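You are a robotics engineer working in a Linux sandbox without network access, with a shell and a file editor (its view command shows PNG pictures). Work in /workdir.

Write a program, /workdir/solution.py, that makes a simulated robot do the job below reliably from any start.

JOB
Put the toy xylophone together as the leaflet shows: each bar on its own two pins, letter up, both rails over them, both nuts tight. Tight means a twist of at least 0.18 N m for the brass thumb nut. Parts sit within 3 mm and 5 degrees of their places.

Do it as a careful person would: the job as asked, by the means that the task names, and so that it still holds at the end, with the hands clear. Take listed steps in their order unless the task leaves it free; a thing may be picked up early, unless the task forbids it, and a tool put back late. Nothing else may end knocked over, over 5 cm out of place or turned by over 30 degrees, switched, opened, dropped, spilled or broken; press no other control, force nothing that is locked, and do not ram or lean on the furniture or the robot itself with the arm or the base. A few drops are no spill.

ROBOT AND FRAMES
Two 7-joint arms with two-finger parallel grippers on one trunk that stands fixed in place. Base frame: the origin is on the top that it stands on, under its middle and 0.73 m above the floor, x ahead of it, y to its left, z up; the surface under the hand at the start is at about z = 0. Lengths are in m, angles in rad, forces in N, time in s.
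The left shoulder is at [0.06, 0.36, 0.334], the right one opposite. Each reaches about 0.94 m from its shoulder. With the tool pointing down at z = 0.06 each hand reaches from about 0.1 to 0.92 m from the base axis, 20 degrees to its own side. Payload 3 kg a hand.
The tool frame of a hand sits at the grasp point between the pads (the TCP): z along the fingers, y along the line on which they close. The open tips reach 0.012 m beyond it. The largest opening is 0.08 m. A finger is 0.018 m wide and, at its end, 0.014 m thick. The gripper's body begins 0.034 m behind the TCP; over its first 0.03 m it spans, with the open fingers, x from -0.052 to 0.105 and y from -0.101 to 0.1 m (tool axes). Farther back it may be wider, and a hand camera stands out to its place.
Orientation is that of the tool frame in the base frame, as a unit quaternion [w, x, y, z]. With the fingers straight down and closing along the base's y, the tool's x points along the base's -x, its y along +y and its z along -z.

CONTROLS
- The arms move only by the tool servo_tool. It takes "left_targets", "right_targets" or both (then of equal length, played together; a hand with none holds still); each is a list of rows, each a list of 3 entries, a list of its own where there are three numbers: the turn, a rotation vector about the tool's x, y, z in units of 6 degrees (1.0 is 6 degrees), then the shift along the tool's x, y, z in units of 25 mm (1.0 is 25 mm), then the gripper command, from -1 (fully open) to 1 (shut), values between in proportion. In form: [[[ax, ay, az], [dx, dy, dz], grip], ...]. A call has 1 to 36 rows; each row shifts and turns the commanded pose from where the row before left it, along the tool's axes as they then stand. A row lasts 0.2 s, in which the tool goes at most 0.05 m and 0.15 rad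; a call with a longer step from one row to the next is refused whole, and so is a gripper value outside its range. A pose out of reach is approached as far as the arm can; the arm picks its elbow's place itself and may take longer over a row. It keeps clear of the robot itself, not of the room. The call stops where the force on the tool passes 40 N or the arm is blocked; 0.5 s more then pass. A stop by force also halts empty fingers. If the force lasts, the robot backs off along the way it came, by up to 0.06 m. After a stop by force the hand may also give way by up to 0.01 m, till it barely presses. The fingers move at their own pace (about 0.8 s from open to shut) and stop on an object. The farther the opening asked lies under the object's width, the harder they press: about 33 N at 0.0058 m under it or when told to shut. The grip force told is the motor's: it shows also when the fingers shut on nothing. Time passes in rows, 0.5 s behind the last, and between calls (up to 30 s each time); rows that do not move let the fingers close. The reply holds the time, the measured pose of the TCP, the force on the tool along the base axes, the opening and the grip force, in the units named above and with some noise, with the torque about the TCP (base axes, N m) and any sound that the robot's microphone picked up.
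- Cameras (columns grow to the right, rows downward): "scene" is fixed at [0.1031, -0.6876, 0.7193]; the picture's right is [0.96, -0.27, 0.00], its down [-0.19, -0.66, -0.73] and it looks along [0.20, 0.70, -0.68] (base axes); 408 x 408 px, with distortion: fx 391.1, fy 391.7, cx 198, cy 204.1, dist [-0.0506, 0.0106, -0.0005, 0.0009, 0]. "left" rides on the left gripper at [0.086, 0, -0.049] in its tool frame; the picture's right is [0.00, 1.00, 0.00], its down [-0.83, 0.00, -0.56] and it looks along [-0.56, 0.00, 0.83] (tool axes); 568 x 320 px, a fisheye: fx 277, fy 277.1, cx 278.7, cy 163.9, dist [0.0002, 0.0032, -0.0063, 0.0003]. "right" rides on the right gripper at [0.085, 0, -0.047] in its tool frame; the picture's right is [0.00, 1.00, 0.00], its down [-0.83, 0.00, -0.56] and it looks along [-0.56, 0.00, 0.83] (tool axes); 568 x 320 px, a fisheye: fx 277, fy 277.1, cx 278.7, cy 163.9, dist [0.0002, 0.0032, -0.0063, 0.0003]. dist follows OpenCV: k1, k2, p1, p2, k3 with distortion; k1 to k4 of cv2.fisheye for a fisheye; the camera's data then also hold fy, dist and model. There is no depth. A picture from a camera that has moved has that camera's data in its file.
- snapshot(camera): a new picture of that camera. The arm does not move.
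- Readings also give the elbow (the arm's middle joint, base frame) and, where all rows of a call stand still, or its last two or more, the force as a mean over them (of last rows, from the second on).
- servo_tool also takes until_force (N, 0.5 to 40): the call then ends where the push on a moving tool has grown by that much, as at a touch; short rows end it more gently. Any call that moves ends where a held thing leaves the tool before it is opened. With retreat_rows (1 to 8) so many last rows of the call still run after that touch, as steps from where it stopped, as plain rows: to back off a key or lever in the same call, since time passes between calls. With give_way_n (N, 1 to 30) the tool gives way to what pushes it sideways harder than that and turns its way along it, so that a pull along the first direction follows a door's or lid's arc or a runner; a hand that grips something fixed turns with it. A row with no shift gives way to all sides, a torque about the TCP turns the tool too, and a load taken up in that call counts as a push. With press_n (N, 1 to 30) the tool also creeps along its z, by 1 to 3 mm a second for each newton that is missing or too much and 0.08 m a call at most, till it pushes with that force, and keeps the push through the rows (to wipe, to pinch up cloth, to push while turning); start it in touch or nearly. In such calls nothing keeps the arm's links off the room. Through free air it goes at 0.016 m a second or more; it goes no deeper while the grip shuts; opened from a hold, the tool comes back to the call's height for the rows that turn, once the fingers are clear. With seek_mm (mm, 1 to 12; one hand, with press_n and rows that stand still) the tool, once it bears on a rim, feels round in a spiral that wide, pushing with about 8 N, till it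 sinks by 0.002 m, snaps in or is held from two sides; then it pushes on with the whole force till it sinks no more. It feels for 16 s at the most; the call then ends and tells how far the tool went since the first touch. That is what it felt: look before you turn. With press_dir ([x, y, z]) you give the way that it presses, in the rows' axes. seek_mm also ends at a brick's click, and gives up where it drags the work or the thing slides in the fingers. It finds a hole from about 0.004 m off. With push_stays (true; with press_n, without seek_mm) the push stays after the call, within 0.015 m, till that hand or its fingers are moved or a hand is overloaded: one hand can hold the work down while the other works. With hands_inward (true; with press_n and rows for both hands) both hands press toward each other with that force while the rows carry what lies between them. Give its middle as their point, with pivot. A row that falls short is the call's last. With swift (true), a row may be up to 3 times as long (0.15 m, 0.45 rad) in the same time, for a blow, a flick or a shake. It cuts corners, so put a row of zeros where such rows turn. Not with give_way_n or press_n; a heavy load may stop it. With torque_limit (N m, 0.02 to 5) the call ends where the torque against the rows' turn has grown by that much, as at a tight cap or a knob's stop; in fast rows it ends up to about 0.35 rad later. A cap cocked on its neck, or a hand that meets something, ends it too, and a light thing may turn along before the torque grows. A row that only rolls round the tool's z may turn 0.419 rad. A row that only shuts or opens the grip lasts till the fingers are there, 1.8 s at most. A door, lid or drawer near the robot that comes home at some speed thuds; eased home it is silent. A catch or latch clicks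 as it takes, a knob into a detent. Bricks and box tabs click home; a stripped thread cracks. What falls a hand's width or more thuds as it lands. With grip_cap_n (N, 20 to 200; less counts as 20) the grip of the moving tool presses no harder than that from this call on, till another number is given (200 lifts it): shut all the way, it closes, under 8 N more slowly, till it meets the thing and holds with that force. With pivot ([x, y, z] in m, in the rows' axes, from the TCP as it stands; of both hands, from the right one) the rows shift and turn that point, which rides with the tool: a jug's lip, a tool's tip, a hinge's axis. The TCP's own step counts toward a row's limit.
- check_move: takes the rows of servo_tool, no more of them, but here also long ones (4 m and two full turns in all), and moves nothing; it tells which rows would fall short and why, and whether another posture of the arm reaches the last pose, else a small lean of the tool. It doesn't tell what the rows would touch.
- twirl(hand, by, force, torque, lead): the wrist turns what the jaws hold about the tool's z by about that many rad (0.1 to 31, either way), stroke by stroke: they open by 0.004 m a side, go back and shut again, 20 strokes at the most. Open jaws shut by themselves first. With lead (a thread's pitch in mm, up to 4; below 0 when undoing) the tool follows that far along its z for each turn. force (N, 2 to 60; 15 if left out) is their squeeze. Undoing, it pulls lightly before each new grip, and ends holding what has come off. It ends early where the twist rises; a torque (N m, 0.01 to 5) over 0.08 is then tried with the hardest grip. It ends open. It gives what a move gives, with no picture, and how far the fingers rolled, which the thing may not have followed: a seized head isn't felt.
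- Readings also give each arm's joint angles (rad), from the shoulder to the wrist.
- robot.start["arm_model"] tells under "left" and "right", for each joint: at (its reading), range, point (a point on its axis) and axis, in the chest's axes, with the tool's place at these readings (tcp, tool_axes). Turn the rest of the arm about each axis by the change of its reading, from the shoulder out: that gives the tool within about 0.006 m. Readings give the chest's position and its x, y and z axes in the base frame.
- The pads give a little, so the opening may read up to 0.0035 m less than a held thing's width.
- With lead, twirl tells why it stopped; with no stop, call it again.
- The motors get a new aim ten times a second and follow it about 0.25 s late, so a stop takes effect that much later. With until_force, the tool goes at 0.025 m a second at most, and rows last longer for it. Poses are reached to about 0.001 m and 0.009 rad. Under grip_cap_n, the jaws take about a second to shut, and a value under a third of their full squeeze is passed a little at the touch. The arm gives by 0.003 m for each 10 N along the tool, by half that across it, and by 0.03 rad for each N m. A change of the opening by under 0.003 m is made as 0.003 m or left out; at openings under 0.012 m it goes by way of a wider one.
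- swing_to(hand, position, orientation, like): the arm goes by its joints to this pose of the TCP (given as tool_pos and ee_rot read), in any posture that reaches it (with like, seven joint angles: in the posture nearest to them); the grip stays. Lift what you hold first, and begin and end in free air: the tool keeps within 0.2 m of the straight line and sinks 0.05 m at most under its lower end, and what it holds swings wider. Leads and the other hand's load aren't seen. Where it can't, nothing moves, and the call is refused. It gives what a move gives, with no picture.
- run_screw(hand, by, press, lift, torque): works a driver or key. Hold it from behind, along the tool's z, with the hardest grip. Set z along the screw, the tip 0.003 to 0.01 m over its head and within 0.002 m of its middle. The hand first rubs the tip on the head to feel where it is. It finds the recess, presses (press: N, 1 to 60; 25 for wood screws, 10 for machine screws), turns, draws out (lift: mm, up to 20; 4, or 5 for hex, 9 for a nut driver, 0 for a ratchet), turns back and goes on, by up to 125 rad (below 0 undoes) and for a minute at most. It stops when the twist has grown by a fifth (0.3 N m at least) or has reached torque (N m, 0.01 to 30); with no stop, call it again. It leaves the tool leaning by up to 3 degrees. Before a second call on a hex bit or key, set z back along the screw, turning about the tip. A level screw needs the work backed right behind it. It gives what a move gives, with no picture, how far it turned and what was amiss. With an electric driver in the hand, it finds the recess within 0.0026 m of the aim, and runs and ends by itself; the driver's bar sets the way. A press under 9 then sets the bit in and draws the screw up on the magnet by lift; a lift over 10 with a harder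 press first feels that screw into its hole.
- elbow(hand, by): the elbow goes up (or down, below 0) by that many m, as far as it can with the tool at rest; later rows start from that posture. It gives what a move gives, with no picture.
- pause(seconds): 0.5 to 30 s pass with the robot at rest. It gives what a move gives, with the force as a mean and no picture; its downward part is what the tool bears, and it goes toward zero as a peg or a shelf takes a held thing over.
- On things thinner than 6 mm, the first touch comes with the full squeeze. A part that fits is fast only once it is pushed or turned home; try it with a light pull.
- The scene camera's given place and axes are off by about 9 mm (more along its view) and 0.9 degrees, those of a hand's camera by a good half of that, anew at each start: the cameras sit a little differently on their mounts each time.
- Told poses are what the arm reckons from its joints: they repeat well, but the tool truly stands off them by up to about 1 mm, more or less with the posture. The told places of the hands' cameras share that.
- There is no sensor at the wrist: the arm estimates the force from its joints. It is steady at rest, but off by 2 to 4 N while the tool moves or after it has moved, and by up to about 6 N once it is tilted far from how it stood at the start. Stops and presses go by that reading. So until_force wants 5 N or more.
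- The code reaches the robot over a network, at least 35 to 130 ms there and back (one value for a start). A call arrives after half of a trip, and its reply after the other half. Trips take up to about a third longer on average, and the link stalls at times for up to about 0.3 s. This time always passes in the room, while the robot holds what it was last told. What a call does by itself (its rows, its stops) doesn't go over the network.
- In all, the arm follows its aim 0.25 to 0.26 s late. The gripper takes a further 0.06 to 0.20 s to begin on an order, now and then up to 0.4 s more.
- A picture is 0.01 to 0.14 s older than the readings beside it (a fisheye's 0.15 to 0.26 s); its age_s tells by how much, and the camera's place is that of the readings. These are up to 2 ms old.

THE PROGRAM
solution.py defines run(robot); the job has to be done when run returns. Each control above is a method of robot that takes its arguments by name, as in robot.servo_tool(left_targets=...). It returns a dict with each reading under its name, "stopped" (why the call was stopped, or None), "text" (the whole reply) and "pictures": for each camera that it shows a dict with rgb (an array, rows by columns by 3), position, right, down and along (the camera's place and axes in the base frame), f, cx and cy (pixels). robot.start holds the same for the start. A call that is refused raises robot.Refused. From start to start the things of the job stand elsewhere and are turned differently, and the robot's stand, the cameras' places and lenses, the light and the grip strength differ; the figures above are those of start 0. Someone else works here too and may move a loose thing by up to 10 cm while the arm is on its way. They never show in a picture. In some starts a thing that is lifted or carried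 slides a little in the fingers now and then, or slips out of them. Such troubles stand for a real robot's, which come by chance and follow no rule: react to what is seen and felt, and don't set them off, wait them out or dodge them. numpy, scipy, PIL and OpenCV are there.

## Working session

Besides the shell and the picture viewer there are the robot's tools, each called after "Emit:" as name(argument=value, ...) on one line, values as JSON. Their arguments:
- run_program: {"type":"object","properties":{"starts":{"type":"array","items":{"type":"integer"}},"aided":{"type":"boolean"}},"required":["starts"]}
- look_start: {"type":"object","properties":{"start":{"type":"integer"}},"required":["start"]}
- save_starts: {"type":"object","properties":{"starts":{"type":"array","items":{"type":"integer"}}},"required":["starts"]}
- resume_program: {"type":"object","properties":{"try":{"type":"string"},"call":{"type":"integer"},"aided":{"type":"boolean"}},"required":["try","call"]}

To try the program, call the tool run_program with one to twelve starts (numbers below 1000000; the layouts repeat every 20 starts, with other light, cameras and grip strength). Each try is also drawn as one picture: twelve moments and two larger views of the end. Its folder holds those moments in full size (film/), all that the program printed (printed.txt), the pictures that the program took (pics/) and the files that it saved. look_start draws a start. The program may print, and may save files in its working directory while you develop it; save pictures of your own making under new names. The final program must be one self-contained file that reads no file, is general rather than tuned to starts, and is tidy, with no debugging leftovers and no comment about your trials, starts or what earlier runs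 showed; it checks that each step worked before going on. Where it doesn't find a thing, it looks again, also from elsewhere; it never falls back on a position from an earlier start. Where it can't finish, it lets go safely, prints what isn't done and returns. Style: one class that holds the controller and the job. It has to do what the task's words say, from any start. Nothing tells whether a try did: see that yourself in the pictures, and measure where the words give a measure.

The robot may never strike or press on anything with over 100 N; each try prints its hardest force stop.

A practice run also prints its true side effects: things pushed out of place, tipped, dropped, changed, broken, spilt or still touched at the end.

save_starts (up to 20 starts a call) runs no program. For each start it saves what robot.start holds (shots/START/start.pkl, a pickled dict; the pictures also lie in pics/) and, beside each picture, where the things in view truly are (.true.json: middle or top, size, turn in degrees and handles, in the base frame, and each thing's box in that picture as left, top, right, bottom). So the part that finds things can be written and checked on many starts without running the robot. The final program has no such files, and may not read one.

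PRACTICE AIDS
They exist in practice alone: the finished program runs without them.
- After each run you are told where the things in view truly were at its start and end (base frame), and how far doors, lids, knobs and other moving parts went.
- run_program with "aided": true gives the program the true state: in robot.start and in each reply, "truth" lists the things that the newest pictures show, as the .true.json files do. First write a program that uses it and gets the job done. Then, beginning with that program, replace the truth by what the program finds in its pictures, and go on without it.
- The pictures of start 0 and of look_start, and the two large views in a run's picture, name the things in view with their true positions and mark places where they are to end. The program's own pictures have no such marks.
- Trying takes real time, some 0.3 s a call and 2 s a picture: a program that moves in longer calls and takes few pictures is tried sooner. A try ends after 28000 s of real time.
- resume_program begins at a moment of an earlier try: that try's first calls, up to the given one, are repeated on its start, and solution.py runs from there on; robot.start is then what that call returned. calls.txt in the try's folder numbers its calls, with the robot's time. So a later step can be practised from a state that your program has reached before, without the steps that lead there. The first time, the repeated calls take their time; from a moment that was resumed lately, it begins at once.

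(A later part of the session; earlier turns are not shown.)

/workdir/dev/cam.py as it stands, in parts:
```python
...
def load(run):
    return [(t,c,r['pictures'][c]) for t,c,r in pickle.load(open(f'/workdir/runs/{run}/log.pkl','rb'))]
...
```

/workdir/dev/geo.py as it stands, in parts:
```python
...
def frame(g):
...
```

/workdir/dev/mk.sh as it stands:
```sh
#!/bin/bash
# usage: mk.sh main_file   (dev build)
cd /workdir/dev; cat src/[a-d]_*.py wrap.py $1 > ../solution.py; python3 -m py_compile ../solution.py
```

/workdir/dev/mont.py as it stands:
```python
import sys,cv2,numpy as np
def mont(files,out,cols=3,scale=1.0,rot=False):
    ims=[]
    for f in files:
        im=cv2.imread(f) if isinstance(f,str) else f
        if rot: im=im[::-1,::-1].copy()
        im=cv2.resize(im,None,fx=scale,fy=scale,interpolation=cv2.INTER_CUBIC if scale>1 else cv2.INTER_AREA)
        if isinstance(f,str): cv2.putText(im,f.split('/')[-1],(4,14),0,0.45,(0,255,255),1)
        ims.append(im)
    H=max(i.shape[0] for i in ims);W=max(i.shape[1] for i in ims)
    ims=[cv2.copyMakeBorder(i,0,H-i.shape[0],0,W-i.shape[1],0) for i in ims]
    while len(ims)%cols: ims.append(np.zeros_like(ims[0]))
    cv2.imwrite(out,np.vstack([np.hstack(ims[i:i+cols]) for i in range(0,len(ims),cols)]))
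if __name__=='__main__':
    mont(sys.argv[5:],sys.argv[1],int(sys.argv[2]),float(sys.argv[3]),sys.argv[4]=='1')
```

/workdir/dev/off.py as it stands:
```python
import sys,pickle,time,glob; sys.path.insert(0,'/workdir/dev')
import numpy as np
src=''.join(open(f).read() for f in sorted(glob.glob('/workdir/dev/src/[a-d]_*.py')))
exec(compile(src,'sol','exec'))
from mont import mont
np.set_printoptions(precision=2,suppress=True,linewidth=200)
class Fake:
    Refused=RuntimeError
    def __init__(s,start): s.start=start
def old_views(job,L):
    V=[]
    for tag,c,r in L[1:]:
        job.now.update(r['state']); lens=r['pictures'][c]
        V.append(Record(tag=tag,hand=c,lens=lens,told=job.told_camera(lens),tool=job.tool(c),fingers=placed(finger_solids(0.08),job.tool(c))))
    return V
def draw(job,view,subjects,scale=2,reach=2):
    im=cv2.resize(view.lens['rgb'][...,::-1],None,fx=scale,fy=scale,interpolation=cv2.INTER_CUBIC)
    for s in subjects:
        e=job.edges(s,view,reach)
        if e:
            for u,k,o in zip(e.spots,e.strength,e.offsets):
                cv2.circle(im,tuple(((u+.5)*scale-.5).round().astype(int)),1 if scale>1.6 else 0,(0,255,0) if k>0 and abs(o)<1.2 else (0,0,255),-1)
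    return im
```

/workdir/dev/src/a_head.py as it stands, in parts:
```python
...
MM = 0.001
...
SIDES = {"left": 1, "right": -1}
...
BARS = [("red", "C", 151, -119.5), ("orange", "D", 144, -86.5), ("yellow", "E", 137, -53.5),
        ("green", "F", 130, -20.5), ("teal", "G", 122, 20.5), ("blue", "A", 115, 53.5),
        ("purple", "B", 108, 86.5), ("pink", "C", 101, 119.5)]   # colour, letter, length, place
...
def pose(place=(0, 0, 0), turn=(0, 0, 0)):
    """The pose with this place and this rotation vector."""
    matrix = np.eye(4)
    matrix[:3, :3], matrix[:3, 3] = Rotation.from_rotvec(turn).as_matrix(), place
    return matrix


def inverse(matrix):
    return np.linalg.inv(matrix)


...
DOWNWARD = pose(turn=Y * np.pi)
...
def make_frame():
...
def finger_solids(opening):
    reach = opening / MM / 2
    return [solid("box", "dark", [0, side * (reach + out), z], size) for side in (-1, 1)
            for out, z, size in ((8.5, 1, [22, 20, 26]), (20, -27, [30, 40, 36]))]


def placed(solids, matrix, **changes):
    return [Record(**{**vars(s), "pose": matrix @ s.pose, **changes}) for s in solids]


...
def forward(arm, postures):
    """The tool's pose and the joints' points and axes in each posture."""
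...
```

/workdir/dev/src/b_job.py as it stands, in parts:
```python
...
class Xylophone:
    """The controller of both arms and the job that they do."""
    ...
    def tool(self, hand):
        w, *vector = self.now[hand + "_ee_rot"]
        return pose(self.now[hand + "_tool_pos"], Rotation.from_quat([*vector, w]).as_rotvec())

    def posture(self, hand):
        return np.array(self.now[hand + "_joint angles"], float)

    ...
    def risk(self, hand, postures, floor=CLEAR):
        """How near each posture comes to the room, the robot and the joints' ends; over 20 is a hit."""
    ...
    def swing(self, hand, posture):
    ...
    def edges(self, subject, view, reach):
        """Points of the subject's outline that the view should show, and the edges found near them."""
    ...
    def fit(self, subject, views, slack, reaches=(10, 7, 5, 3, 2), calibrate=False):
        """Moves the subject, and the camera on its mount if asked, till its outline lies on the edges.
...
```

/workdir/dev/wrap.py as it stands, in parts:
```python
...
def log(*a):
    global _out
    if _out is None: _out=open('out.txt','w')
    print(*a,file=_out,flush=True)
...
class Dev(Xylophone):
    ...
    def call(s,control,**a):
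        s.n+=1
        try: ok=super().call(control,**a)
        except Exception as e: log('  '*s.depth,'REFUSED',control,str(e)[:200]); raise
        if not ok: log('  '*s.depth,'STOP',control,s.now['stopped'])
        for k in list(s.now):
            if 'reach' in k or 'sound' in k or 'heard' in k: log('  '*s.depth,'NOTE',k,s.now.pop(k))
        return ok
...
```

Emit:
run_program(starts=[2])

```text
start 2: the program ran to its end; ended at 441 s after 368 calls; force stops 0; side effects: none; picture: runs/008_start2/film.png
truly, at the start (base frame, m): xylophone frame middle [0.283, 0.027, 0.035], turned -90.0 degrees; blue tone bar middle [0.293, 0.225, 0.021], turned -90.0 degrees; red tone bar middle [0.293, 0.275, 0.021], turned -90.0 degrees; pink tone bar middle [0.293, 0.325, 0.021], turned -90.0 degrees; yellow tone bar middle [0.293, 0.375, 0.021], turned -90.0 degrees; keeper rail middle [0.35, 0.425, 0.021], turned 0.0 degrees; green tone bar middle [0.293, -0.205, 0.021], turned -90.0 degrees; purple tone bar middle [0.293, -0.255, 0.021], turned -90.0 degrees; orange tone bar middle [0.293, -0.305, 0.021], turned -90.0 degrees; teal tone bar middle [0.293, -0.355, 0.021], turned -90.0 degrees; keeper rail middle [0.35, -0.405, 0.021], turned 0.0 degrees; brass thumb nut middle [0.474, 0.254, 0.017], turned -116.0 degrees; brass thumb nut middle [0.409, -0.36, 0.017], turned -148.0 degrees; xylophone leaflet middle [0.615, 0.045, 0.133], turned -88.0 degrees; pale parts board middle [0.345, -0.305, 0.01], turned -90.0 degrees
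truly, at the end (base frame, m): xylophone frame middle [0.283, 0.027, 0.035], turned -90.0 degrees; blue tone bar middle [0.293, 0.225, 0.021], turned -90.0 degrees; red tone bar middle [0.283, 0.147, 0.036], turned -90.0 degrees; pink tone bar middle [0.293, 0.325, 0.021], turned -90.0 degrees; yellow tone bar middle [0.283, 0.08, 0.036], turned -90.0 degrees; keeper rail middle [0.35, 0.425, 0.021], turned 0.0 degrees; green tone bar middle [0.283, 0.047, 0.036], turned -90.0 degrees; purple tone bar middle [0.293, -0.255, 0.021], turned -90.0 degrees; orange tone bar middle [0.283, 0.113, 0.036], turned -90.0 degrees; teal tone bar middle [0.283, 0.007, 0.036], turned 90.0 degrees; keeper rail middle [0.35, -0.405, 0.021], turned 0.0 degrees; brass thumb nut middle [0.474, 0.254, 0.017], turned -116.0 degrees; brass thumb nut middle [0.409, -0.36, 0.017], turned -148.0 degrees; pale parts board middle [0.345, -0.305, 0.01], turned -90.0 degrees; xylophone leaflet middle [0.615, 0.045, 0.133], turned -88.0 degrees; dark parts board middle [0.345, 0.325, 0.01], turned -90.0 degrees
Traceback (most recent call last):
  File "solution.py", line 937, in run
    try: main(job)
         ~~~~^^^^^
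  File "solution.py", line 942, in main
    job.assemble()
    ~~~~~~~~~~~~^^
  File "solution.py", line 882, in assemble
    self.put_on(part)
    ~~~~~~~~~~~^^^^^^
  File "solution.py", line 928, in g
    try: r=f(s,*a,**k)
           ~^^^^^^^^^^
  File "solution.py", line 869, in put_on
    raise Unfinished(f"the {part.name} won't stay on its pins")
<run_path>.Unfinished: the teal bar won't stay on its pins

done: ['red', 'orange', 'yellow', 'green'] t 441.1 calls 368 pics 61 cpu 30
```

```bash
cd /workdir/runs/008_start2; sed -n 1,75p out.txt | cut -c1-230
```

```text
>locate frame t=0.0 n=0
   travel right 0 [ 380.1 -419.8  300.2] q [-0.2 -0.7 -0.   2.8 -0.   1.  -0.2] risk [0.4] calls 3 cpu 0.3
   travel left 0 [369.8   9.7 264.3] q [ 0.5 -0.   0.2  2.2  0.3  1.2  0.6] risk [0.1] calls 2 cpu 0.2
   fit#0 v0 frame 0.71 [287.4  29.1  -4.1] r[  0.7   0.4 -89.7] d [-6.6 -0.1 -4.1] r[0.2 0.7 0.3] 
   fit#1 v0 frame 0.70 [287.4  29.1  -4.1] r[  0.7   0.4 -89.7] d [ 8.4 -0.1 -4.1] r[0.2 0.7 0.3] 
   fit#2 v0 frame 0.16 [287.7  47.6   6.3] r[  0.3   0.2 -89.7] d [4.9 0.2 6.3] r[0.1 0.3 0.3] 
   fit#3 v0 frame 0.12 [286.9   7.9 -12.8] r[  0.    0.2 -89.6] d [ -0.4  -3.1 -12.8] r[-0.1  0.1  0.4] 
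   fit#4 v0 frame 0.26 [288.   61.1  11.8] r[ -0.7  -0.5 -89.8] d [ 6.4  0.5 11.8] r[-0.1 -0.8  0.2] 
   fit#5 v0 frame 0.52 [217.4  28.7  -3.8] r[ 0.8 -0.1 90.3] d [ 6.2  2.6 -3.8] r[ 0.4 -0.5  0.3] 
   fit#6 v0 frame 0.20 [288.2  73.   19.5] r[  0.1  -0.  -89.7] d [ 9.5  0.7 19.5] r[0.1 0.1 0.3] 
   fit#7 v0 frame 0.18 [289.4 299.3  -1.9] r[-0.3 -0.1 89.3] d [ 9.3  3.1 -1.9] r[-0.2  0.1 -0.7] 
>calibrate left t=7.7 n=7
   travel left 0 [327.2 -32.4 138.4] q [0.6 0.3 0.3 2.2 0.2 1.  0.5] risk [0.2] calls 2 cpu 0.2
   travel left 0 [288.4  82.1 159.1] q [-0.4 -0.9  1.4  2.8  1.3  1.1  1.3] risk [0.5] calls 3 cpu 0.3
   travel left 1 [284.9 -21.2 159. ] q [-0.5 -0.5  1.6  2.6  0.6  0.6 -2.2] risk [0.3] calls 3 cpu 0.3
   travel left 1 [297.4  38.6 139. ] q [-0.8 -0.6  1.8  2.4  0.5  1.1 -0.7] risk [0.2] calls 3 cpu 0.2
   fit#8 v1 frame 0.84 [283.1  27.2   0. ] r[  0.   -0.  -90.1] d [ 1.9 -4.3  0. ] r[ 0.  -0.  -0.4] mount [ 3.1 -0.7 -4.3] r[ 0.5 -0.9  0.1]
<calibrate None
>calibrate right t=34.1 n=26
   travel left 0 [379.6 420.1 300. ] q [-1.2 -1.1  0.9  2.7  0.8  1.4 -0.9] risk [0.3] calls 3 cpu 0.3
   travel right 1 [323.8 -11.7 139.7] q [0.5 0.2 0.3 2.3 0.2 1.  0.4] risk [0.2] calls 3 cpu 0.3
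   travel right 0 [283.8  80.  159.4] q [ 0.7  0.2  0.4  2.3 -0.1  0.8 -0.1] risk [0.2] calls 2 cpu 0.3
   travel right 0 [279.7 -22.2 159.7] q [ 0.9 -0.1  0.2  2.7 -0.2  0.5 -1.6] risk [0.4] calls 3 cpu 0.2
   travel right 1 [294.3  35.9 139.2] q [0.8 0.1 0.2 2.6 1.1 0.3 1.3] risk [0.4] calls 3 cpu 0.2
   fit#9 v5 frame 0.87 [281.9  26.4   0. ] r[  0.   -0.  -90.1] d [ 0.7 -1.2  0. ] r[ 0. -0.  0.] mount [ 3.9  5.5 12.9] r[-0.1  0.2 -0.5]
<calibrate None
>survey  t=64.4 n=48
   travel right 0 [ 379.7 -419.9  300.1] q [ 0.7 -0.9 -0.8  2.7 -0.7  1.3  0.4] risk [0.3] calls 3 cpu 0.2
   travel left 0 [332.6 298.9 304. ] q [-0.9 -1.1  0.9  2.6  0.6  1.7 -0.5] risk [0.2] calls 3 cpu 0.2
   fit#10 v9 red bar 0.98 [292.4 275.1  17.9] r[-0.1 -0.  -0.1] d [-0.1  0.1 -2.6] r[-0.1 -0.  -0.1] 
   fit#11 v9 yellow bar 0.98 [292.6 376.   19.3] r[ 0.2 -0.1  0. ] d [ 0.1  1.  -1.2] r[ 0.2 -0.1  0. ] 
   fit#12 v9 green bar 0.79 [ 291.5 -203.6   20.8] r[-0.  0. -0.] d [-1.  -1.1  0.3] r[-0.  0. -0.] 
   fit#13 v9 blue bar 0.98 [292.5 224.1  16.3] r[-0.1 -0.  -0.3] d [-0.  -0.9 -4.2] r[-0.1 -0.  -0.3] 
   fit#14 v9 purple bar 0.60 [ 291.7 -248.3   20.5] r[ -0.3   0.1 173. ] d [0.7 0.9 0. ] r[ 0.1  0.2 -1. ] 
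   fit#15 v9 purple bar 0.52 [ 291.8 -248.3   19.6] r[-0.1  0.1  0.5] d [-15.7  -0.8  -0.9] r[-0.1  0.1  0.5] 
   fit#16 v9 purple bar 0.48 [ 291.1 -244.9   17.9] r[ 0.  -0.  -0.1] d [13.6  0.1 -2.6] r[ 0.  -0.  -0.1] 
   fit#17 v9 purple bar 0.15 [ 322.4 -250.7   22.3] r[  0.1   0.  168.3] d [-0.1  0.7  1.8] r[ 0.  -0.   0.3] 
   fit#18 v9 purple bar 0.20 [ 265.  -244.    20.1] r[-0.  -0.1  2.1] d [ 2.5  0.8 -0.4] r[-0.  -0.1 -0.9] 
   fit#19 v9 purple bar 0.54 [ 292.7 -261.5   17.6] r[ 0.  -0.1 23.6] d [ 0.5  0.8 -2.9] r[-0.  -0.1 -0.4] 
   fit#20 v9 purple bar 0.32 [ 336.3 -254.8   19.3] r[ -0.1  -0.  158.7] d [ 1.2  0.3 -1.2] r[-0.   0.1 -0.3] 
   fit#21 v9 purple bar 0.28 [ 298.4 -235.9   23.5] r[ -0.2   0.1 149.4] d [0.9 1.6 3. ] r[ 0.   0.1 -0.6] 
   fit#22 v9 pink bar 0.98 [292.4 325.7  18.3] r[ 0.1 -0.  -0.2] d [-0.1  0.7 -2.2] r[ 0.1 -0.  -0.2] 
   travel left 0 [380.2 419.8 300.1] q [-1.2 -1.1  0.9  2.7  0.8  1.4 -0.9] risk [0.3] calls 3 cpu 0.2
   travel right 0 [ 333.3 -299.8  304.3] q [ 0.9 -0.8 -0.7  2.7 -0.3  1.5  0.5] risk [0.2] calls 3 cpu 0.2
   fit#23 v10 orange bar 0.98 [ 291.9 -305.2   18.3] r[-0.  -0.  -0.1] d [-0.6 -0.2 -2.2] r[-0.  -0.  -0.1] 
   fit#24 v10 teal bar 0.98 [ 291.8 -356.2   16.4] r[  0.    0.1 179.8] d [ 0.7  1.3 -4.1] r[ 0.1 -0.   2.8] 
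<survey None
>put_on red bar t=86.5 n=64
  >pick red bar t=86.5 n=64
     travel right 0 [ 380.  -420.2  300.1] q [ 0.8 -1.1 -0.9  2.7 -0.8  1.4  0.5] risk [0.3] calls 3 cpu 0.2
     travel left 1 [292.3 274.9 115.3] q [-0.8  0.2  1.3  2.7  2.6 -0.4  0.9] risk [1.7] calls 4 cpu 0.2
     fit#25 v11 red bar 0.60 [290.9 276.   18.7] r[-0.   0.4 -0.1] d [-1.5  0.9  0.8] r[0.1 0.4 0. ] 
     slide True [290.9 276.   63.7] err [-0.   0.3 -0.4] [-0.23, 0.34, 0.44] F [-0.5, 1.0, 1.1] op 0.0381 q [-0.3  0.3  0.9  2.7  2.3 -0.3  1.4]
     fit#26 v12 red bar 0.94 [291.6 276.   19.6] r[ 0.1  0.2 -0.1] d [0.7 0.  1. ] r[ 0.1 -0.2 -0. ] 
     slide True [291.6 276.   29.6] err [-0.  -0.1  0.9] [-0.11, -0.23, -0.01] F [-1.4, 0.1, 1.3] op 0.0381 q [ 0.2  0.3  0.4  2.8  2.1 -0.1  1.7]
     slide True [291.6 276.  115. ] err [-0.3  0.2 -0.5] [0.0, -0.0, -0.11] F [-1.2, 0.1, 0.1] op 0.0231 q [-0.8  0.2  1.3  2.7  2.7 -0.4  0.9]
  <pick left
  >place left red bar t=107.8 n=80
    >line_up left red bar t=107.8 n=80
       REFUSED swing_to it found no way there; nothing moved
       REFUSED swing_to it found no way there; nothing moved
       REFUSED swing_to it found no way there; nothing moved
       REFUSED swing_to it found no way there; nothing moved
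       REFUSED swing_to it found no way there; nothing moved
       REFUSED swing_to it found no way there; nothing moved
       travel left None [503.8 298.9 241.5] q [-0.4 -0.2  0.8  2.6  1.9 -0.1  0.5] risk [1.1] calls 7 cpu 1.1
    <line_up None
    >line_up left red bar t=110.9 n=87
       REFUSED swing_to it found no way there; nothing moved
       REFUSED swing_to it found no way there; nothing moved
       REFUSED swing_to it found no way there; nothing moved
       REFUSED swing_to it found no way there; nothing moved
       travel left 0 [281.9 146.3 114.9] q [-0.4 -1.   1.5  2.9  1.4  1.  -3.3] risk [1.5] calls 19 cpu 1.0
       fit#27 v13 red bar 0.95 [282.1 146.9 104.5] r[ 0.1  0.7 -0.1] d [ 0.2  0.5 -0.4] r[ 0.   0.7 -0. ] 
       fit#28 v13 frame 0.94 [282.6  26.8   0.5] r[ -0.2  -0.2 -90. ] d [-0.4  0.7  0.5] r[-0.  -0.3  0.1] 
```

```bash
cd /workdir/runs/008_start2; awk '/put_on teal/{f=1} f' out.txt | cut -c1-200 | head -70
```

```text
>put_on teal bar t=317.8 n=259
  >pick teal bar t=317.8 n=259
     travel right 0 [ 291.9 -356.2  114.8] q [ 1.4  0.3 -1.6  2.8 -2.4 -0.5 -0.9] risk [1.7] calls 4 cpu 0.3
     fit#75 v41 teal bar 0.87 [ 289.4 -354.4   17.3] r[  0.1  -0.1 179.8] d [ 2.4 -1.9  0.8] r[-0.1 -0.1  0. ] 
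     slide True [ 289.4 -354.4   62.3] err [ 0.1 -0.2 -0.2] [-0.11, 0.0, -0.15] F [0.2, 0.8, 0.3] op 0.0381 q [ 0.8  0.3 -1.1  2.8 -2.1 -0.3 -1.3]
     fit#76 v42 teal bar 0.96 [ 290.8 -354.6   19.1] r[ -0.1  -0.1 179.9] d [-1.3  0.2  1.8] r[0.  0.2 0. ] 
     slide True [ 290.8 -354.6   29.1] err [-0.7  0.2  0. ] [-0.23, 0.0, -0.2] F [-0.1, 0.6, 1.1] op 0.0381 q [-0.1  0.3 -0.2  2.9 -2.  -0.1 -1.4]
     slide True [ 290.2 -354.4  115. ] err [0.2 0.  0.4] [0.0, 0.46, -0.0] F [0.4, 1.9, -0.4] op 0.0231 q [ 1.4  0.3 -1.6  2.8 -2.4 -0.5 -0.9]
  <pick right
  >place right teal bar t=335.5 n=272
    >line_up right teal bar t=335.5 n=272
       REFUSED swing_to it found no way there; nothing moved
       REFUSED swing_to it found no way there; nothing moved
       REFUSED swing_to it found no way there; nothing moved
       travel right 0 [281.3   6.6 115.2] q [ 0.7  0.1  0.3  2.6 -0.1  0.4  1.1] risk [0.6] calls 8 cpu 0.8
       fit#77 v43 teal bar 0.91 [279.6   6.8 103.4] r[-0.2 -2.4  0.1] d [-1.8  0.3 -1.8] r[-0.  -2.3  0.2] 
       fit#78 v43 frame 0.78 [282.6  27.5  -0. ] r[ -0.   -0.  -90.1] d [-0.2  1.1 -0. ] r[-0. -0. -0.] 
       slide True [284.8   6.8  82.7] err [ 0.2  0.7 -0. ] [0.14, -0.14, 0.33] F [-0.3, 1.9, 0.8] op 0.0228 q [ 0.7  0.2  0.3  2.6 -0.1  0.4  1. ]
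       fit#79 v44 teal bar 0.94 [282.5   7.4  69.7] r[0.1 1.2 0.1] d [-0.2 -0.2 -0.7] r[-0.   1.3 -0.1] 
       fit#80 v44 frame 0.80 [282.4  27.6   0.2] r[ -0.   0. -90.] d [-0.1 -0.2  0.2] r[-0. -0.  0.] 
       slide True [284.5   7.1  70.7] err [0.4 0.3 0.5] [0.19, 0.48, -0.29] F [-0.2, 2.2, -1.0] op 0.0228 q [ 0.7  0.2  0.2  2.6 -0.1  0.3  1.1]
       fit#81 v45 teal bar 0.93 [282.8   7.4  58.7] r[ 0.2  0.5 -0.4] d [ 0.1 -0.1 -0.1] r[-0.   0.  -0.1] 
       fit#82 v45 frame 0.86 [282.5  27.7   0.4] r[ -0.   0. -90.] d [-0.   0.1  0.4] r[-0. -0.  0.] 
       slide True [284.5   7.1  66.5] err [-0.1 -0.5 -0.8] [-0.16, 0.15, -0.07] F [-0.9, 1.3, 1.7] op 0.0228 q [ 0.8  0.3  0.2  2.6 -0.1  0.3  1.1]
     slide True [284.5   7.1  55.9] err [-0.1 -0.2  0.8] [0.07, -0.65, 0.04] F [1.5, 0.1, 1.0] op 0.0228 q [ 0.8  0.3  0.2  2.6 -0.2  0.3  1.1]
     slide True [284.5   7.1 115. ] err [ 0.  -0.9  0. ] [-0.0, 0.0, -0.11] F [-0.5, 0.6, -0.3] op 0.0309 q [ 0.7  0.1  0.3  2.6 -0.   0.4  1.1]
  <place None
  >is_seated right teal bar t=356.4 n=292
     fit#83 v46 frame 0.71 [282.4  27.6   0.2] r[ -0.    0.  -90.1] d [ 0.1 -0.2  0.2] r[-0.1  0.  -0.1] 
     fit#84 v46 teal bar 0.42 [283.2   7.1  34.2] r[-0.1  0.4  0.1] d [ 0.8 -0.  -0.8] r[-0.1  0.4  0.2] 
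  <is_seated False
  >pick teal bar t=357.5 n=294
     travel right 0 [ 380.1 -420.2  300.1] q [ 0.7 -0.9 -0.8  2.7 -0.7  1.2  0.4] risk [0.3] calls 3 cpu 0.3
     travel left 1 [281.9   6.7 115.1] q [-0.6  1.1  1.5  2.6 -1.3  1.1 -1.3] risk [0.3] calls 3 cpu 0.3
     fit#85 v47 teal bar 0.95 [282.1   7.7  34. ] r[-0.1  0.1  0.1] d [-0.3  0.6 -1.1] r[-0.1  0.   0.2] 
     slide True [282.1   7.7  79. ] err [ 0.1 -0.1 -0.6] [0.11, -0.11, -0.11] F [-1.5, 0.1, 1.7] op 0.0378 q [-0.5  1.1  1.3  2.5 -1.4  1.  -1.2]
     fit#86 v48 teal bar 0.94 [281.9   7.7  34.1] r[-0.1  0.2  0.1] d [-0.2  0.   0.2] r[-0.1  0.1 -0. ] 
     STOP servo_tool stopped in row 9 (left hand): the force on the tool changed by as much as was asked; the commanded pose now lies on the row's line, as far along as the tool got
     slide False [281.9   7.7  44.1] err [-0.1 -0.2  8.1] [-0.23, 0.23, -0.08] F [-0.9, 3.1, 2.6] op 0.0378 q [-0.5  1.1  1.3  2.5 -1.5  1.  -1.2]
     slide True [281.8   7.5 115. ] err [-0.4  1.   0. ] [-0.11, 0.0, 0.11] F [0.0, 1.3, 1.5] op 0.0378 q [-0.6  1.   1.5  2.6 -1.3  1.1 -1.3]
  <pick None
  >pick teal bar t=376.8 n=308
     travel left 1 [282.5   7.8 114.9] q [-0.6  1.   1.5  2.6 -1.3  1.1 -1.3] risk [0.3] calls 2 cpu 0.3
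     fit#87 v49 teal bar 0.95 [282.1   7.8  33.6] r[-0.2  0.3  0.1] d [ 0.2  0.1 -0.5] r[-0.   0.1  0. ] 
     slide True [282.1   7.8  78.6] err [-0.7  0.1 -0.1] [0.11, 0.0, 0.03] F [-1.6, 1.6, 1.5] op 0.0378 q [-0.5  1.   1.3  2.5 -1.4  1.  -1.2]
     fit#88 v50 teal bar 0.94 [282.1   7.8  34.3] r[-0.1  0.1  0.1] d [-0.   0.1  0.6] r[ 0.  -0.2 -0. ] 
     STOP servo_tool stopped in row 9 (left hand): the force on the tool changed by as much as was asked; the commanded pose now lies on the row's line, as far along as the tool got
     slide False [282.1   7.8  44.3] err [ 0.  -0.3  7.6] [0.23, 0.0, 0.05] F [0.7, 0.6, 0.1] op 0.0378 q [-0.5  1.1  1.3  2.5 -1.5  1.  -1.2]
     slide True [282.1   7.5 115. ] err [ 0.   0.9 -0.6] [-0.11, -0.0, -0.0] F [0.5, -0.3, 0.3] op 0.0378 q [-0.6  1.   1.5  2.6 -1.3  1.1 -1.3]
  <pick None
  >pick teal bar t=387.7 n=318
     travel left 1 [282.1   8.2 114.3] q [-0.6  1.   1.5  2.6 -1.3  1.1 -1.3] risk [0.3] calls 2 cpu 0.3
     fit#89 v51 teal bar 0.95 [282.1   7.7  34. ] r[-0.2  0.2  0. ] d [ 0.  -0.1 -0.2] r[-0.  0. -0.] 
     slide True [282.1   7.7  79. ] err [-0.6 -0.5  0.5] [0.11, 0.0, -0.04] F [-0.5, 0.0, 0.8] op 0.0378 q [-0.5  1.   1.3  2.5 -1.4  1.  -1.2]
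     fit#90 v52 teal bar 0.94 [281.7   7.7  34.2] r[-0.1  0.1  0. ] d [-0.4 -0.   0.2] r[ 0.  -0.1  0. ] 
     STOP servo_tool stopped in row 9 (left hand): the force on the tool changed by as much as was asked; the commanded pose now lies on the row's line, as far along as the tool got
     slide False [281.7   7.7  44.2] err [-0.3 -0.7  8. ] [-0.11, 0.23, 0.07] F [0.3, 0.2, 0.9] op 0.0378 q [-0.5  1.1  1.3  2.5 -1.5  1.  -1.2]
     slide True [281.4   7.  115. ] err [ 0.8  0.7 -0.4] [-0.11, -0.0, 0.0] F [-2.7, -2.6, -0.2] op 0.0378 q [-0.6  1.   1.5  2.6 -1.3  1.1 -1.3]
  <pick None
  >pick teal bar t=398.6 n=328
     travel left 1 [282.1   7.4 114.5] q [-0.6  1.   1.5  2.6 -1.3  1.1 -1.3] risk [0.3] calls 2 cpu 0.3
     fit#91 v53 teal bar 0.95 [282.1   7.8  33.9] r[-0.1  0.3  0. ] d [ 0.4  0.2 -0.4] r[ 0.   0.2 -0. ] 
     slide True [282.1   7.8  78.9] err [-1.  -0.2  0.3] [-0.23, 0.23, 0.08] F [0.1, 0.0, 0.1] op 0.0378 q [-0.5  1.   1.3  2.5 -1.4  1.  -1.2]
     fit#92 v54 teal bar 0.94 [281.8   7.6  34. ] r[-0.2  0.2  0.1] d [-0.4 -0.2  0.2] r[-0.1 -0.1  0. ] 
     STOP servo_tool stopped in row 9 (left hand): the force on the tool changed by as much as was asked; the commanded pose now lies on the row's line, as far along as the tool got
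     slide False [281.8   7.6  44. ] err [ 0.6 -0.   8.3] [-0.11, 0.23, 0.04] F [-2.0, 1.4, -1.7] op 0.0378 q [-0.5  1.1  1.3  2.5 -1.5  1.  -1.2]
     slide True [282.4   7.6 115. ] err [-0.3  0.6 -0.9] [0.23, -0.34, -0.11] F [-1.1, -1.4, -0.9] op 0.0378 q [-0.6  1.   1.5  2.6 -1.3  1.1 -1.3]
  <pick None
  >pick teal bar t=409.4 n=338
     travel left 1 [281.5   7.2 115. ] q [-0.6  1.   1.5  2.6 -1.3  1.1 -1.3] risk [0.3] calls 2 cpu 0.3
```

```bash
cd /workdir/dev; cat >> off.py <<'E'
def replay(run):
    D=pickle.load(open(glob.glob(f'/workdir/runs/{run}*/log.pkl')[0],'rb')); job=Xylophone(Fake(D['start'])); job.D=D
    return job
def named(job,name): return [p for p in [job.frame,job.leaflet]+job.bars+job.rails+job.nuts if p.name==name][0]
def setup(job,k,after=True):
    f=job.D['fits'][k]; job.mount=dict(f['mount']); job.frame.pose=f['frame']
    job.frame.solids=make_frame().solids+[s for s in f['solids'] if s.trust<1]
    V=[job.D['views'][i] for i in f['views']]; job.load={h:None for h in SIDES}
    for v in V: v.fingers=placed(finger_solids(v.opening),v.tool)
    if f['load']: p=named(job,f['load'][0]); p.in_hand=f['load'][1]; job.load[V[0].hand]=p
    s=named(job,f['name']); s.pose=f['after' if after else 'before']
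    return s,V,f
def show(run,groups,scale=1.5,cols=2,out='/tmp/a.png'):
    job=replay(run); ims=[]
    for g in groups:
        im=None
        for k in np.atleast_1d(g):
            s,V,f=setup(job,k); v=V[0]
            if im is None: im=cv2.resize(v.lens['rgb'][...,::-1],None,fx=scale,fy=scale,interpolation=cv2.INTER_CUBIC); y=16
            e=job.edges(s,v,2)
            if e:
                for u,kk,o in zip(e.spots,e.strength,e.offsets): cv2.circle(im,tuple(((u+.5)*scale-.5).round().astype(int)),1,(0,255,0) if kk>0 and abs(o)<1.5 else (0,0,255),-1)
            cv2.putText(im,f"#{k} {s.name} {f['support']:.2f}",(4,y),0,0.5,(0,255,255),1); y+=16
        ims.append(im)
    mont(ims,out,cols,1)
E
python3 -c "
from off import *
show('008',[(77,78),(81,82),(83,84),25,26,(85,)])"
```

```text
(no output)
```

View /tmp/a.png

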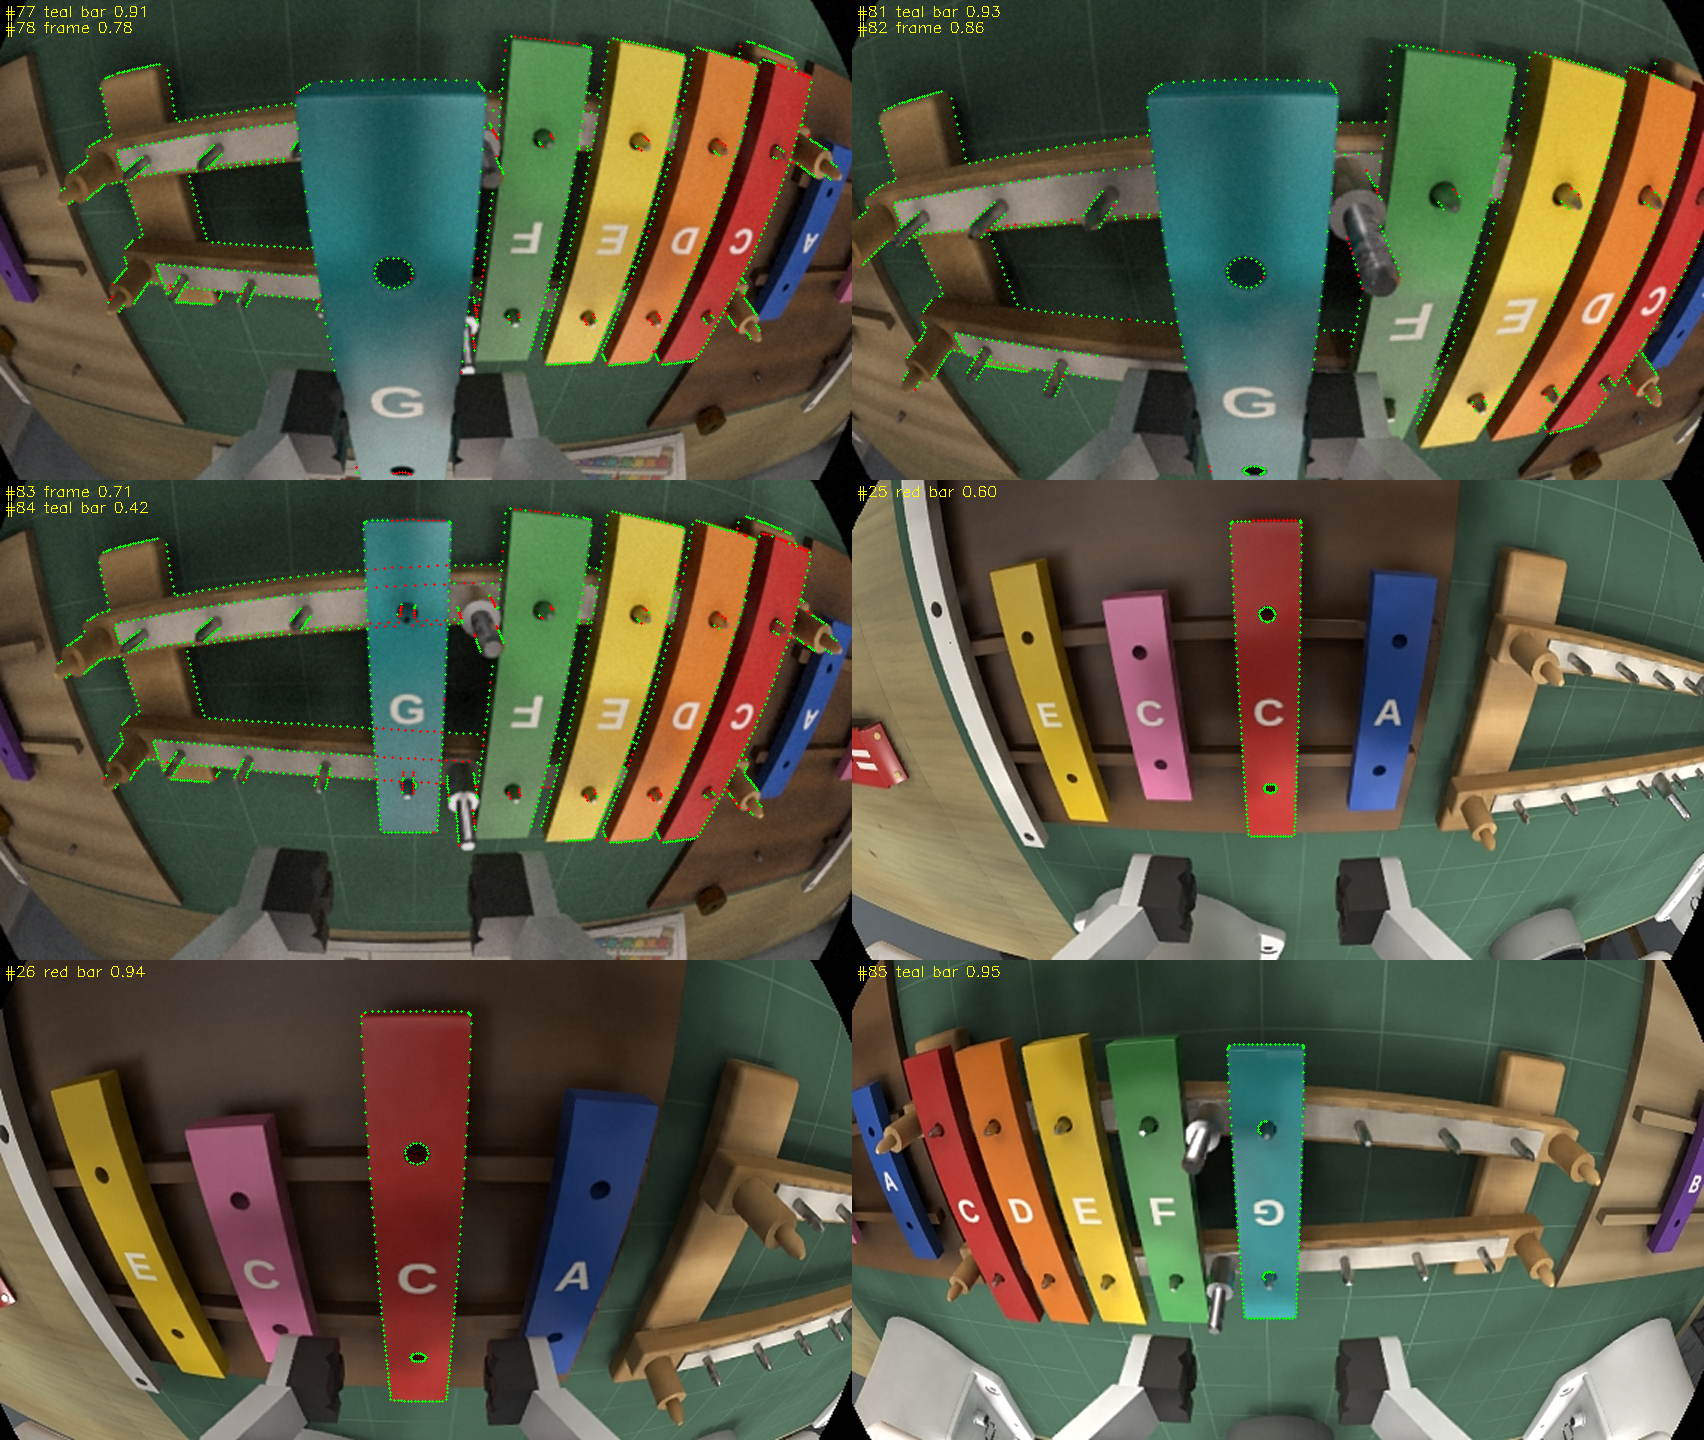

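```bash
cd /workdir/runs/008_start2; grep -n -E "REFUSED|travel|>line_up" out.txt | cut -c1-150 | awk '/REFUSED/{r++;next} {if(r)print "   refused x"r; r=0; print}' | sed -n 14,60p; grep -n swing calls.txt | sed -n 28,50p | cut -c1-330
```

```text
43:   travel left 0 [380.2 419.8 300.1] q [-1.2 -1.1  0.9  2.7  0.8  1.4 -0.9] risk [0.3] calls 3 cpu 0.2
44:   travel right 0 [ 333.3 -299.8  304.3] q [ 0.9 -0.8 -0.7  2.7 -0.3  1.5  0.5] risk [0.2] calls 3 cpu 0.2
50:     travel right 0 [ 380.  -420.2  300.1] q [ 0.8 -1.1 -0.9  2.7 -0.8  1.4  0.5] risk [0.3] calls 3 cpu 0.2
51:     travel left 1 [292.3 274.9 115.3] q [-0.8  0.2  1.3  2.7  2.6 -0.4  0.9] risk [1.7] calls 4 cpu 0.2
59:    >line_up left red bar t=107.8 n=80
   refused x6
66:       travel left None [503.8 298.9 241.5] q [-0.4 -0.2  0.8  2.6  1.9 -0.1  0.5] risk [1.1] calls 7 cpu 1.1
68:    >line_up left red bar t=110.9 n=87
   refused x4
73:       travel left 0 [281.9 146.3 114.9] q [-0.4 -1.   1.5  2.9  1.4  1.  -3.3] risk [1.5] calls 19 cpu 1.0
91:     travel left 0 [282.7 146.2 115. ] q [-0.4 -1.1  1.6  2.9  1.4  1.1 -0.1] risk [1.2] calls 3 cpu 0.3
99:    >line_up left red bar t=167.9 n=132
100:       travel left 0 [282.7 146.2 114.7] q [-0.4 -1.   1.6  2.9  1.4  1.1 -0.1] risk [1.4] calls 3 cpu 0.4
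120:     travel left 0 [379.8 420.  299.8] q [-1.2 -1.1  0.9  2.7  0.8  1.4 -0.9] risk [0.3] calls 3 cpu 0.3
121:     travel right 1 [ 291.5 -305.3  114.8] q [ 1.5  0.2 -1.5  2.7 -2.6 -0.4 -0.5] risk [1.6] calls 4 cpu 0.3
129:    >line_up right orange bar t=205.8 n=165
130:       travel right 0 [283.3 114.  115.1] q [ 1.2  0.3 -0.   2.3  0.   0.5 -2. ] risk [0.5] calls 5 cpu 0.4
150:     travel right 1 [ 380.1 -419.9  299.6] q [ 0.8 -1.1 -0.9  2.7 -0.8  1.3 -2.7] risk [0.3] calls 3 cpu 0.3
151:     travel left 1 [292.4 375.5 115.4] q [-1.4  0.3  1.6  2.8  2.4 -0.5  0.8] risk [1.7] calls 4 cpu 0.3
159:    >line_up left yellow bar t=248.8 n=200
   refused x6
166:       travel left None [531.1 257.4 189.1] q [-1.3  0.4  1.6  2.6  1.2 -0.2  0.1] risk [0.6] calls 7 cpu 1.2
168:    >line_up left yellow bar t=253.1 n=207
169:       travel left 0 [281.3  81.1 115.1] q [-0.9  1.2  1.5  2.7 -1.4  1.2 -1.3] risk [0.7] calls 4 cpu 0.4
189:     travel left 1 [379.9 420.7 300.3] q [-2.2  1.3  2.2  2.7 -0.9  1.5 -2.5] risk [0.3] calls 3 cpu 0.2
190:     travel right 1 [ 291.3 -203.7  114.4] q [ 1.6  0.3 -1.2  2.6 -2.5 -0.5 -0.1] risk [1.7] calls 4 cpu 0.3
198:    >line_up right green bar t=297.1 n=241
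199:       travel right 0 [282.6  48.3 114.7] q [ 1.1  0.2 -0.1  2.5  0.   0.5 -2.1] risk [0.6] calls 4 cpu 0.4
219:     travel right 0 [ 291.9 -356.2  114.8] q [ 1.4  0.3 -1.6  2.8 -2.4 -0.5 -0.9] risk [1.7] calls 4 cpu 0.3
227:    >line_up right teal bar t=335.5 n=272
   refused x3
231:       travel right 0 [281.3   6.6 115.2] q [ 0.7  0.1  0.3  2.6 -0.1  0.4  1.1] risk [0.6] calls 8 cpu 0.8
249:     travel right 0 [ 380.1 -420.2  300.1] q [ 0.7 -0.9 -0.8  2.7 -0.7  1.2  0.4] risk [0.3] calls 3 cpu 0.3
250:     travel left 1 [281.9   6.7 115.1] q [-0.6  1.1  1.5  2.6 -1.3  1.1 -1.3] risk [0.3] calls 3 cpu 0.3
259:     travel left 1 [282.5   7.8 114.9] q [-0.6  1.   1.5  2.6 -1.3  1.1 -1.3] risk [0.3] calls 2 cpu 0.3
268:     travel left 1 [282.1   8.2 114.3] q [-0.6  1.   1.5  2.6 -1.3  1.1 -1.3] risk [0.3] calls 2 cpu 0.3
277:     travel left 1 [282.1   7.4 114.5] q [-0.6  1.   1.5  2.6 -1.3  1.1 -1.3] risk [0.3] calls 2 cpu 0.3
286:     travel left 1 [281.5   7.2 115. ] q [-0.6  1.   1.5  2.6 -1.3  1.1 -1.3] risk [0.3] calls 2 cpu 0.3
295:     travel left 1 [281.5   8.  114.8] q [-0.6  1.   1.5  2.6 -1.3  1.1 -1.3] risk [0.3] calls 2 cpu 0.3
304:     travel left 1 [282.    7.5 115. ] q [-0.6  1.   1.5  2.6 -1.3  1.1 -1.3] risk [0.3] calls 2 cpu 0.3
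65:65 88.7 s swing_to
66:66 89.9 s swing_to
69:69 94.1 s swing_to
70:70 95.7 s swing_to
71:71 97.4 s swing_to
81:81 110.9 s swing_to
82:82 114.2 s swing_to
83:83 116.2 s swing_to
84:84 118.0 s swing_to
85:85 119.5 s swing_to
86:86 121.2 s swing_to
87:87 122.9 s swing_to
88:88 124.6 s swing_to
89:89 126.3 s swing_to
90:90 128.0 s swing_to
91:91 129.5 s swing_to
92:92 131.5 s swing_to
93:93 133.3 s swing_to
94:94 135.1 s swing_to
95:95 137.0 s swing_to
112:112 154.8 s swing_to
113:113 158.0 s swing_to
123:123 169.3 s swing_to
```

```bash
cd /workdir/dev; cat > t4.py <<'E'
from off import *
job=replay('008'); F=job.D['fits']
ks=[k for k,f in enumerate(F) if 'bar' in f['name'] and f['support']>0.4 and k<90]
for rim,dw,dl,th in((0,0,0,9),(0.7,0,0,9),(1.2,0,0,9),(1.2,.3,.3,9),(0,-.4,-.6,9),(0,0,0,8),(0.7,0,0,8.5)):
    out={'far':[],'hover':[],'low':[],'hand':[],'seat':[]}; res=[]
    for k in ks:
        s,V,f=setup(job,k); L=[b[2] for b in BARS if b[0] in s.name][0]
        s.solids[0].rim=rim*MM; s.solids[0].half=np.array([L+dl,24+dw,th])*MM/2
        for m in s.solids[1:]: m.pose[2,3]=np.sign(m.pose[2,3])*th/2*MM
        a=job.fit(s,V,(5,5,10,3,3,3),(4,3,2,2)); e=job.edges(s,V[0],2); res.append(np.mean(np.minimum(np.abs(e.offsets[e.strength>0]),1)))
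        z=V[0].tool[2,3]; key='hand' if f['load'] else 'seat' if s.pose[2,3]>0.028 else 'far' if z>0.2 else 'hover' if z>0.1 else 'low'
        if abs(s.pose[1,3]-V[0].tool[1,3])<0.15: out[key].append((s.pose[2,3] if key!='hand' else -(inverse(V[0].tool)@s.pose)[2,3])*1000+th/2)
    print(rim,dw,dl,th,round(np.mean(res),3),{k:f'{np.mean(v):.1f}±{np.std(v):.1f}' for k,v in out.items()})
E
python3 t4.py
```

```text
0 0 0 9 0.257 {'far': '21.9±1.2', 'hover': '23.1±0.7', 'low': '24.0±0.3', 'hand': '-6.8±1.4', 'seat': '38.7±0.4'}
0.7 0 0 9 0.254 {'far': '22.4±1.2', 'hover': '23.5±0.7', 'low': '24.4±0.3', 'hand': '-6.3±1.4', 'seat': '39.2±0.4'}
1.2 0 0 9 0.276 {'far': '22.9±1.2', 'hover': '24.0±0.8', 'low': '24.7±0.3', 'hand': '-6.1±1.5', 'seat': '39.7±0.4'}
1.2 0.3 0.3 9 0.25 {'far': '22.0±1.2', 'hover': '23.0±0.7', 'low': '24.1±0.3', 'hand': '-6.5±1.4', 'seat': '38.7±0.4'}
0 -0.4 -0.6 9 0.276 {'far': '23.3±1.3', 'hover': '24.2±0.8', 'low': '24.8±0.3', 'hand': '-6.2±1.5', 'seat': '39.9±0.4'}
0 0 0 8 0.264 {'far': '21.9±1.2', 'hover': '23.2±0.7', 'low': '24.0±0.3', 'hand': '-6.8±1.5', 'seat': '38.8±0.4'}
0.7 0 0 8.5 0.25 {'far': '22.5±1.2', 'hover': '23.6±0.7', 'low': '24.4±0.3', 'hand': '-6.3±1.4', 'seat': '39.3±0.4'}
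```

```bash
cd /workdir/dev; sed -n 76,82p ../runs/008_start2/calls.txt; cat >> wrap.py <<'E'
def resume_state(robot,run):
    D=_pk.load(open(glob_.glob(f'/workdir/runs/{run}*/log.pkl')[0],'rb')); return D
import glob as glob_
E
cat > m2.py <<'E'
def run(robot):
    log(list(robot.start.keys()))
    import copy
    st=dict(robot.start)
    if 'arm_model' not in st or 'left' not in st.get('pictures',{}):
        D=_pk.load(open('/workdir/runs/008_start2/log.pkl','rb'))['start']; log('filled')
        st={**D,**{k:v for k,v in st.items() if k!='pictures'}}
    class W:
        start=st; Refused=robot.Refused
        def __getattr__(s,k): return getattr(robot,k)
    job=Dev(W()); hand='left'; job.jaws[hand]=1.; part=job.bars[0]; job.load[hand]=part; part.in_hand=pose([0,0,0.01])@DOWNWARD
    arm=job.arms[hand]; rng=np.random.default_rng(1); globals()['log0']=log
    for k in range(70):
        q0=job.posture(hand)
        for _ in range(300):
            q=np.clip(q0+rng.normal(0,0.45,7)*[1,.6,1,.5,1.5,1,1.5],arm.limits[0]+.15,arm.limits[1]-.15); path=np.linspace(q0,q,21); T=forward(arm,path)[0]
            tl=np.degrees(np.arccos(-T[:,2,2]))
            if job.risk(hand,path).max()<4 and 0.13<T[-1,2,3]<0.33 and tl[-1]<60 and T[-1,1,3]>0.05 and T[-1,0,3]<0.55: break
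        else: continue
        ok=job.swing(hand,q); job.call('pause',seconds=0.5)
        line=np.linspace(T[0,:3,3],T[-1,:3,3],21); ax=np.degrees(np.arccos(np.clip(T[:,:3,2]@T[0,:3,2],-1,1)))
        log(int(ok),f'tilt {tl[0]:.0f} {tl.max():.0f} {tl[-1]:.0f} axchange {ax.max():.0f} z {T[0,2,3]:.2f} {T[:,2,3].min():.2f} {T[-1,2,3]:.2f} dev {np.linalg.norm(T[:,:3,3]-line,axis=1).max():.2f}',q0,q-q0,'err',np.abs(job.posture(hand)-q).max().round(2) if ok else '')
E
./mk.sh m2.py
```

```text
76 102.2 s pause
77 102.3 s snapshot
78 104.7 s servo_tool
79 105.7 s servo_tool
80 107.8 s servo_tool
81 110.9 s swing_to
82 114.2 s swing_to
```

Emit:
resume_program(try="008_start2", call=80)

```text
start 2: the program ran to its end; ended at 132 s after 16 calls; force stops 0; side effects: xylo red is still touched; picture: runs/009_start2/film.png
truly, at the start (base frame, m): xylophone frame middle [0.283, 0.027, 0.035], turned -90.0 degrees; blue tone bar middle [0.293, 0.225, 0.021], turned -90.0 degrees; red tone bar middle [0.293, 0.275, 0.021], turned -90.0 degrees; pink tone bar middle [0.293, 0.325, 0.021], turned -90.0 degrees; yellow tone bar middle [0.293, 0.375, 0.021], turned -90.0 degrees; keeper rail middle [0.35, 0.425, 0.021], turned 0.0 degrees; green tone bar middle [0.293, -0.205, 0.021], turned -90.0 degrees; purple tone bar middle [0.293, -0.255, 0.021], turned -90.0 degrees; orange tone bar middle [0.293, -0.305, 0.021], turned -90.0 degrees; teal tone bar middle [0.293, -0.355, 0.021], turned -90.0 degrees; keeper rail middle [0.35, -0.405, 0.021], turned 0.0 degrees; brass thumb nut middle [0.474, 0.254, 0.017], turned -116.0 degrees; brass thumb nut middle [0.409, -0.36, 0.017], turned -148.0 degrees; xylophone leaflet middle [0.615, 0.045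, 0.133], turned -88.0 degrees; pale parts board middle [0.345, -0.305, 0.01], turned -90.0 degrees
truly, at the end (base frame, m): xylophone frame middle [0.283, 0.027, 0.035], turned -90.0 degrees; blue tone bar middle [0.293, 0.225, 0.021], turned -90.0 degrees; red tone bar middle [0.198, 0.78, 0.13], turned 160.0 degrees; pink tone bar middle [0.293, 0.325, 0.021], turned -90.0 degrees; yellow tone bar middle [0.293, 0.375, 0.021], turned -90.0 degrees; keeper rail middle [0.35, 0.425, 0.021], turned 0.0 degrees; green tone bar middle [0.293, -0.205, 0.021], turned -90.0 degrees; purple tone bar middle [0.293, -0.255, 0.021], turned -90.0 degrees; orange tone bar middle [0.293, -0.305, 0.021], turned -90.0 degrees; teal tone bar middle [0.293, -0.355, 0.021], turned -90.0 degrees; keeper rail middle [0.35, -0.405, 0.021], turned 0.0 degrees; brass thumb nut middle [0.474, 0.254, 0.017], turned -116.0 degrees; brass thumb nut middle [0.409, -0.36, 0.017], turned -148.0 degrees; buggy body middle [0.25, 0.661, 0.016], turned -90.0 degrees; radio receiver middle [0.35, 0.75, 0.009], turned -90.0 degrees; buggy chassis middle [0.31, 0.95, 0.054], turned -90.0 degrees
```

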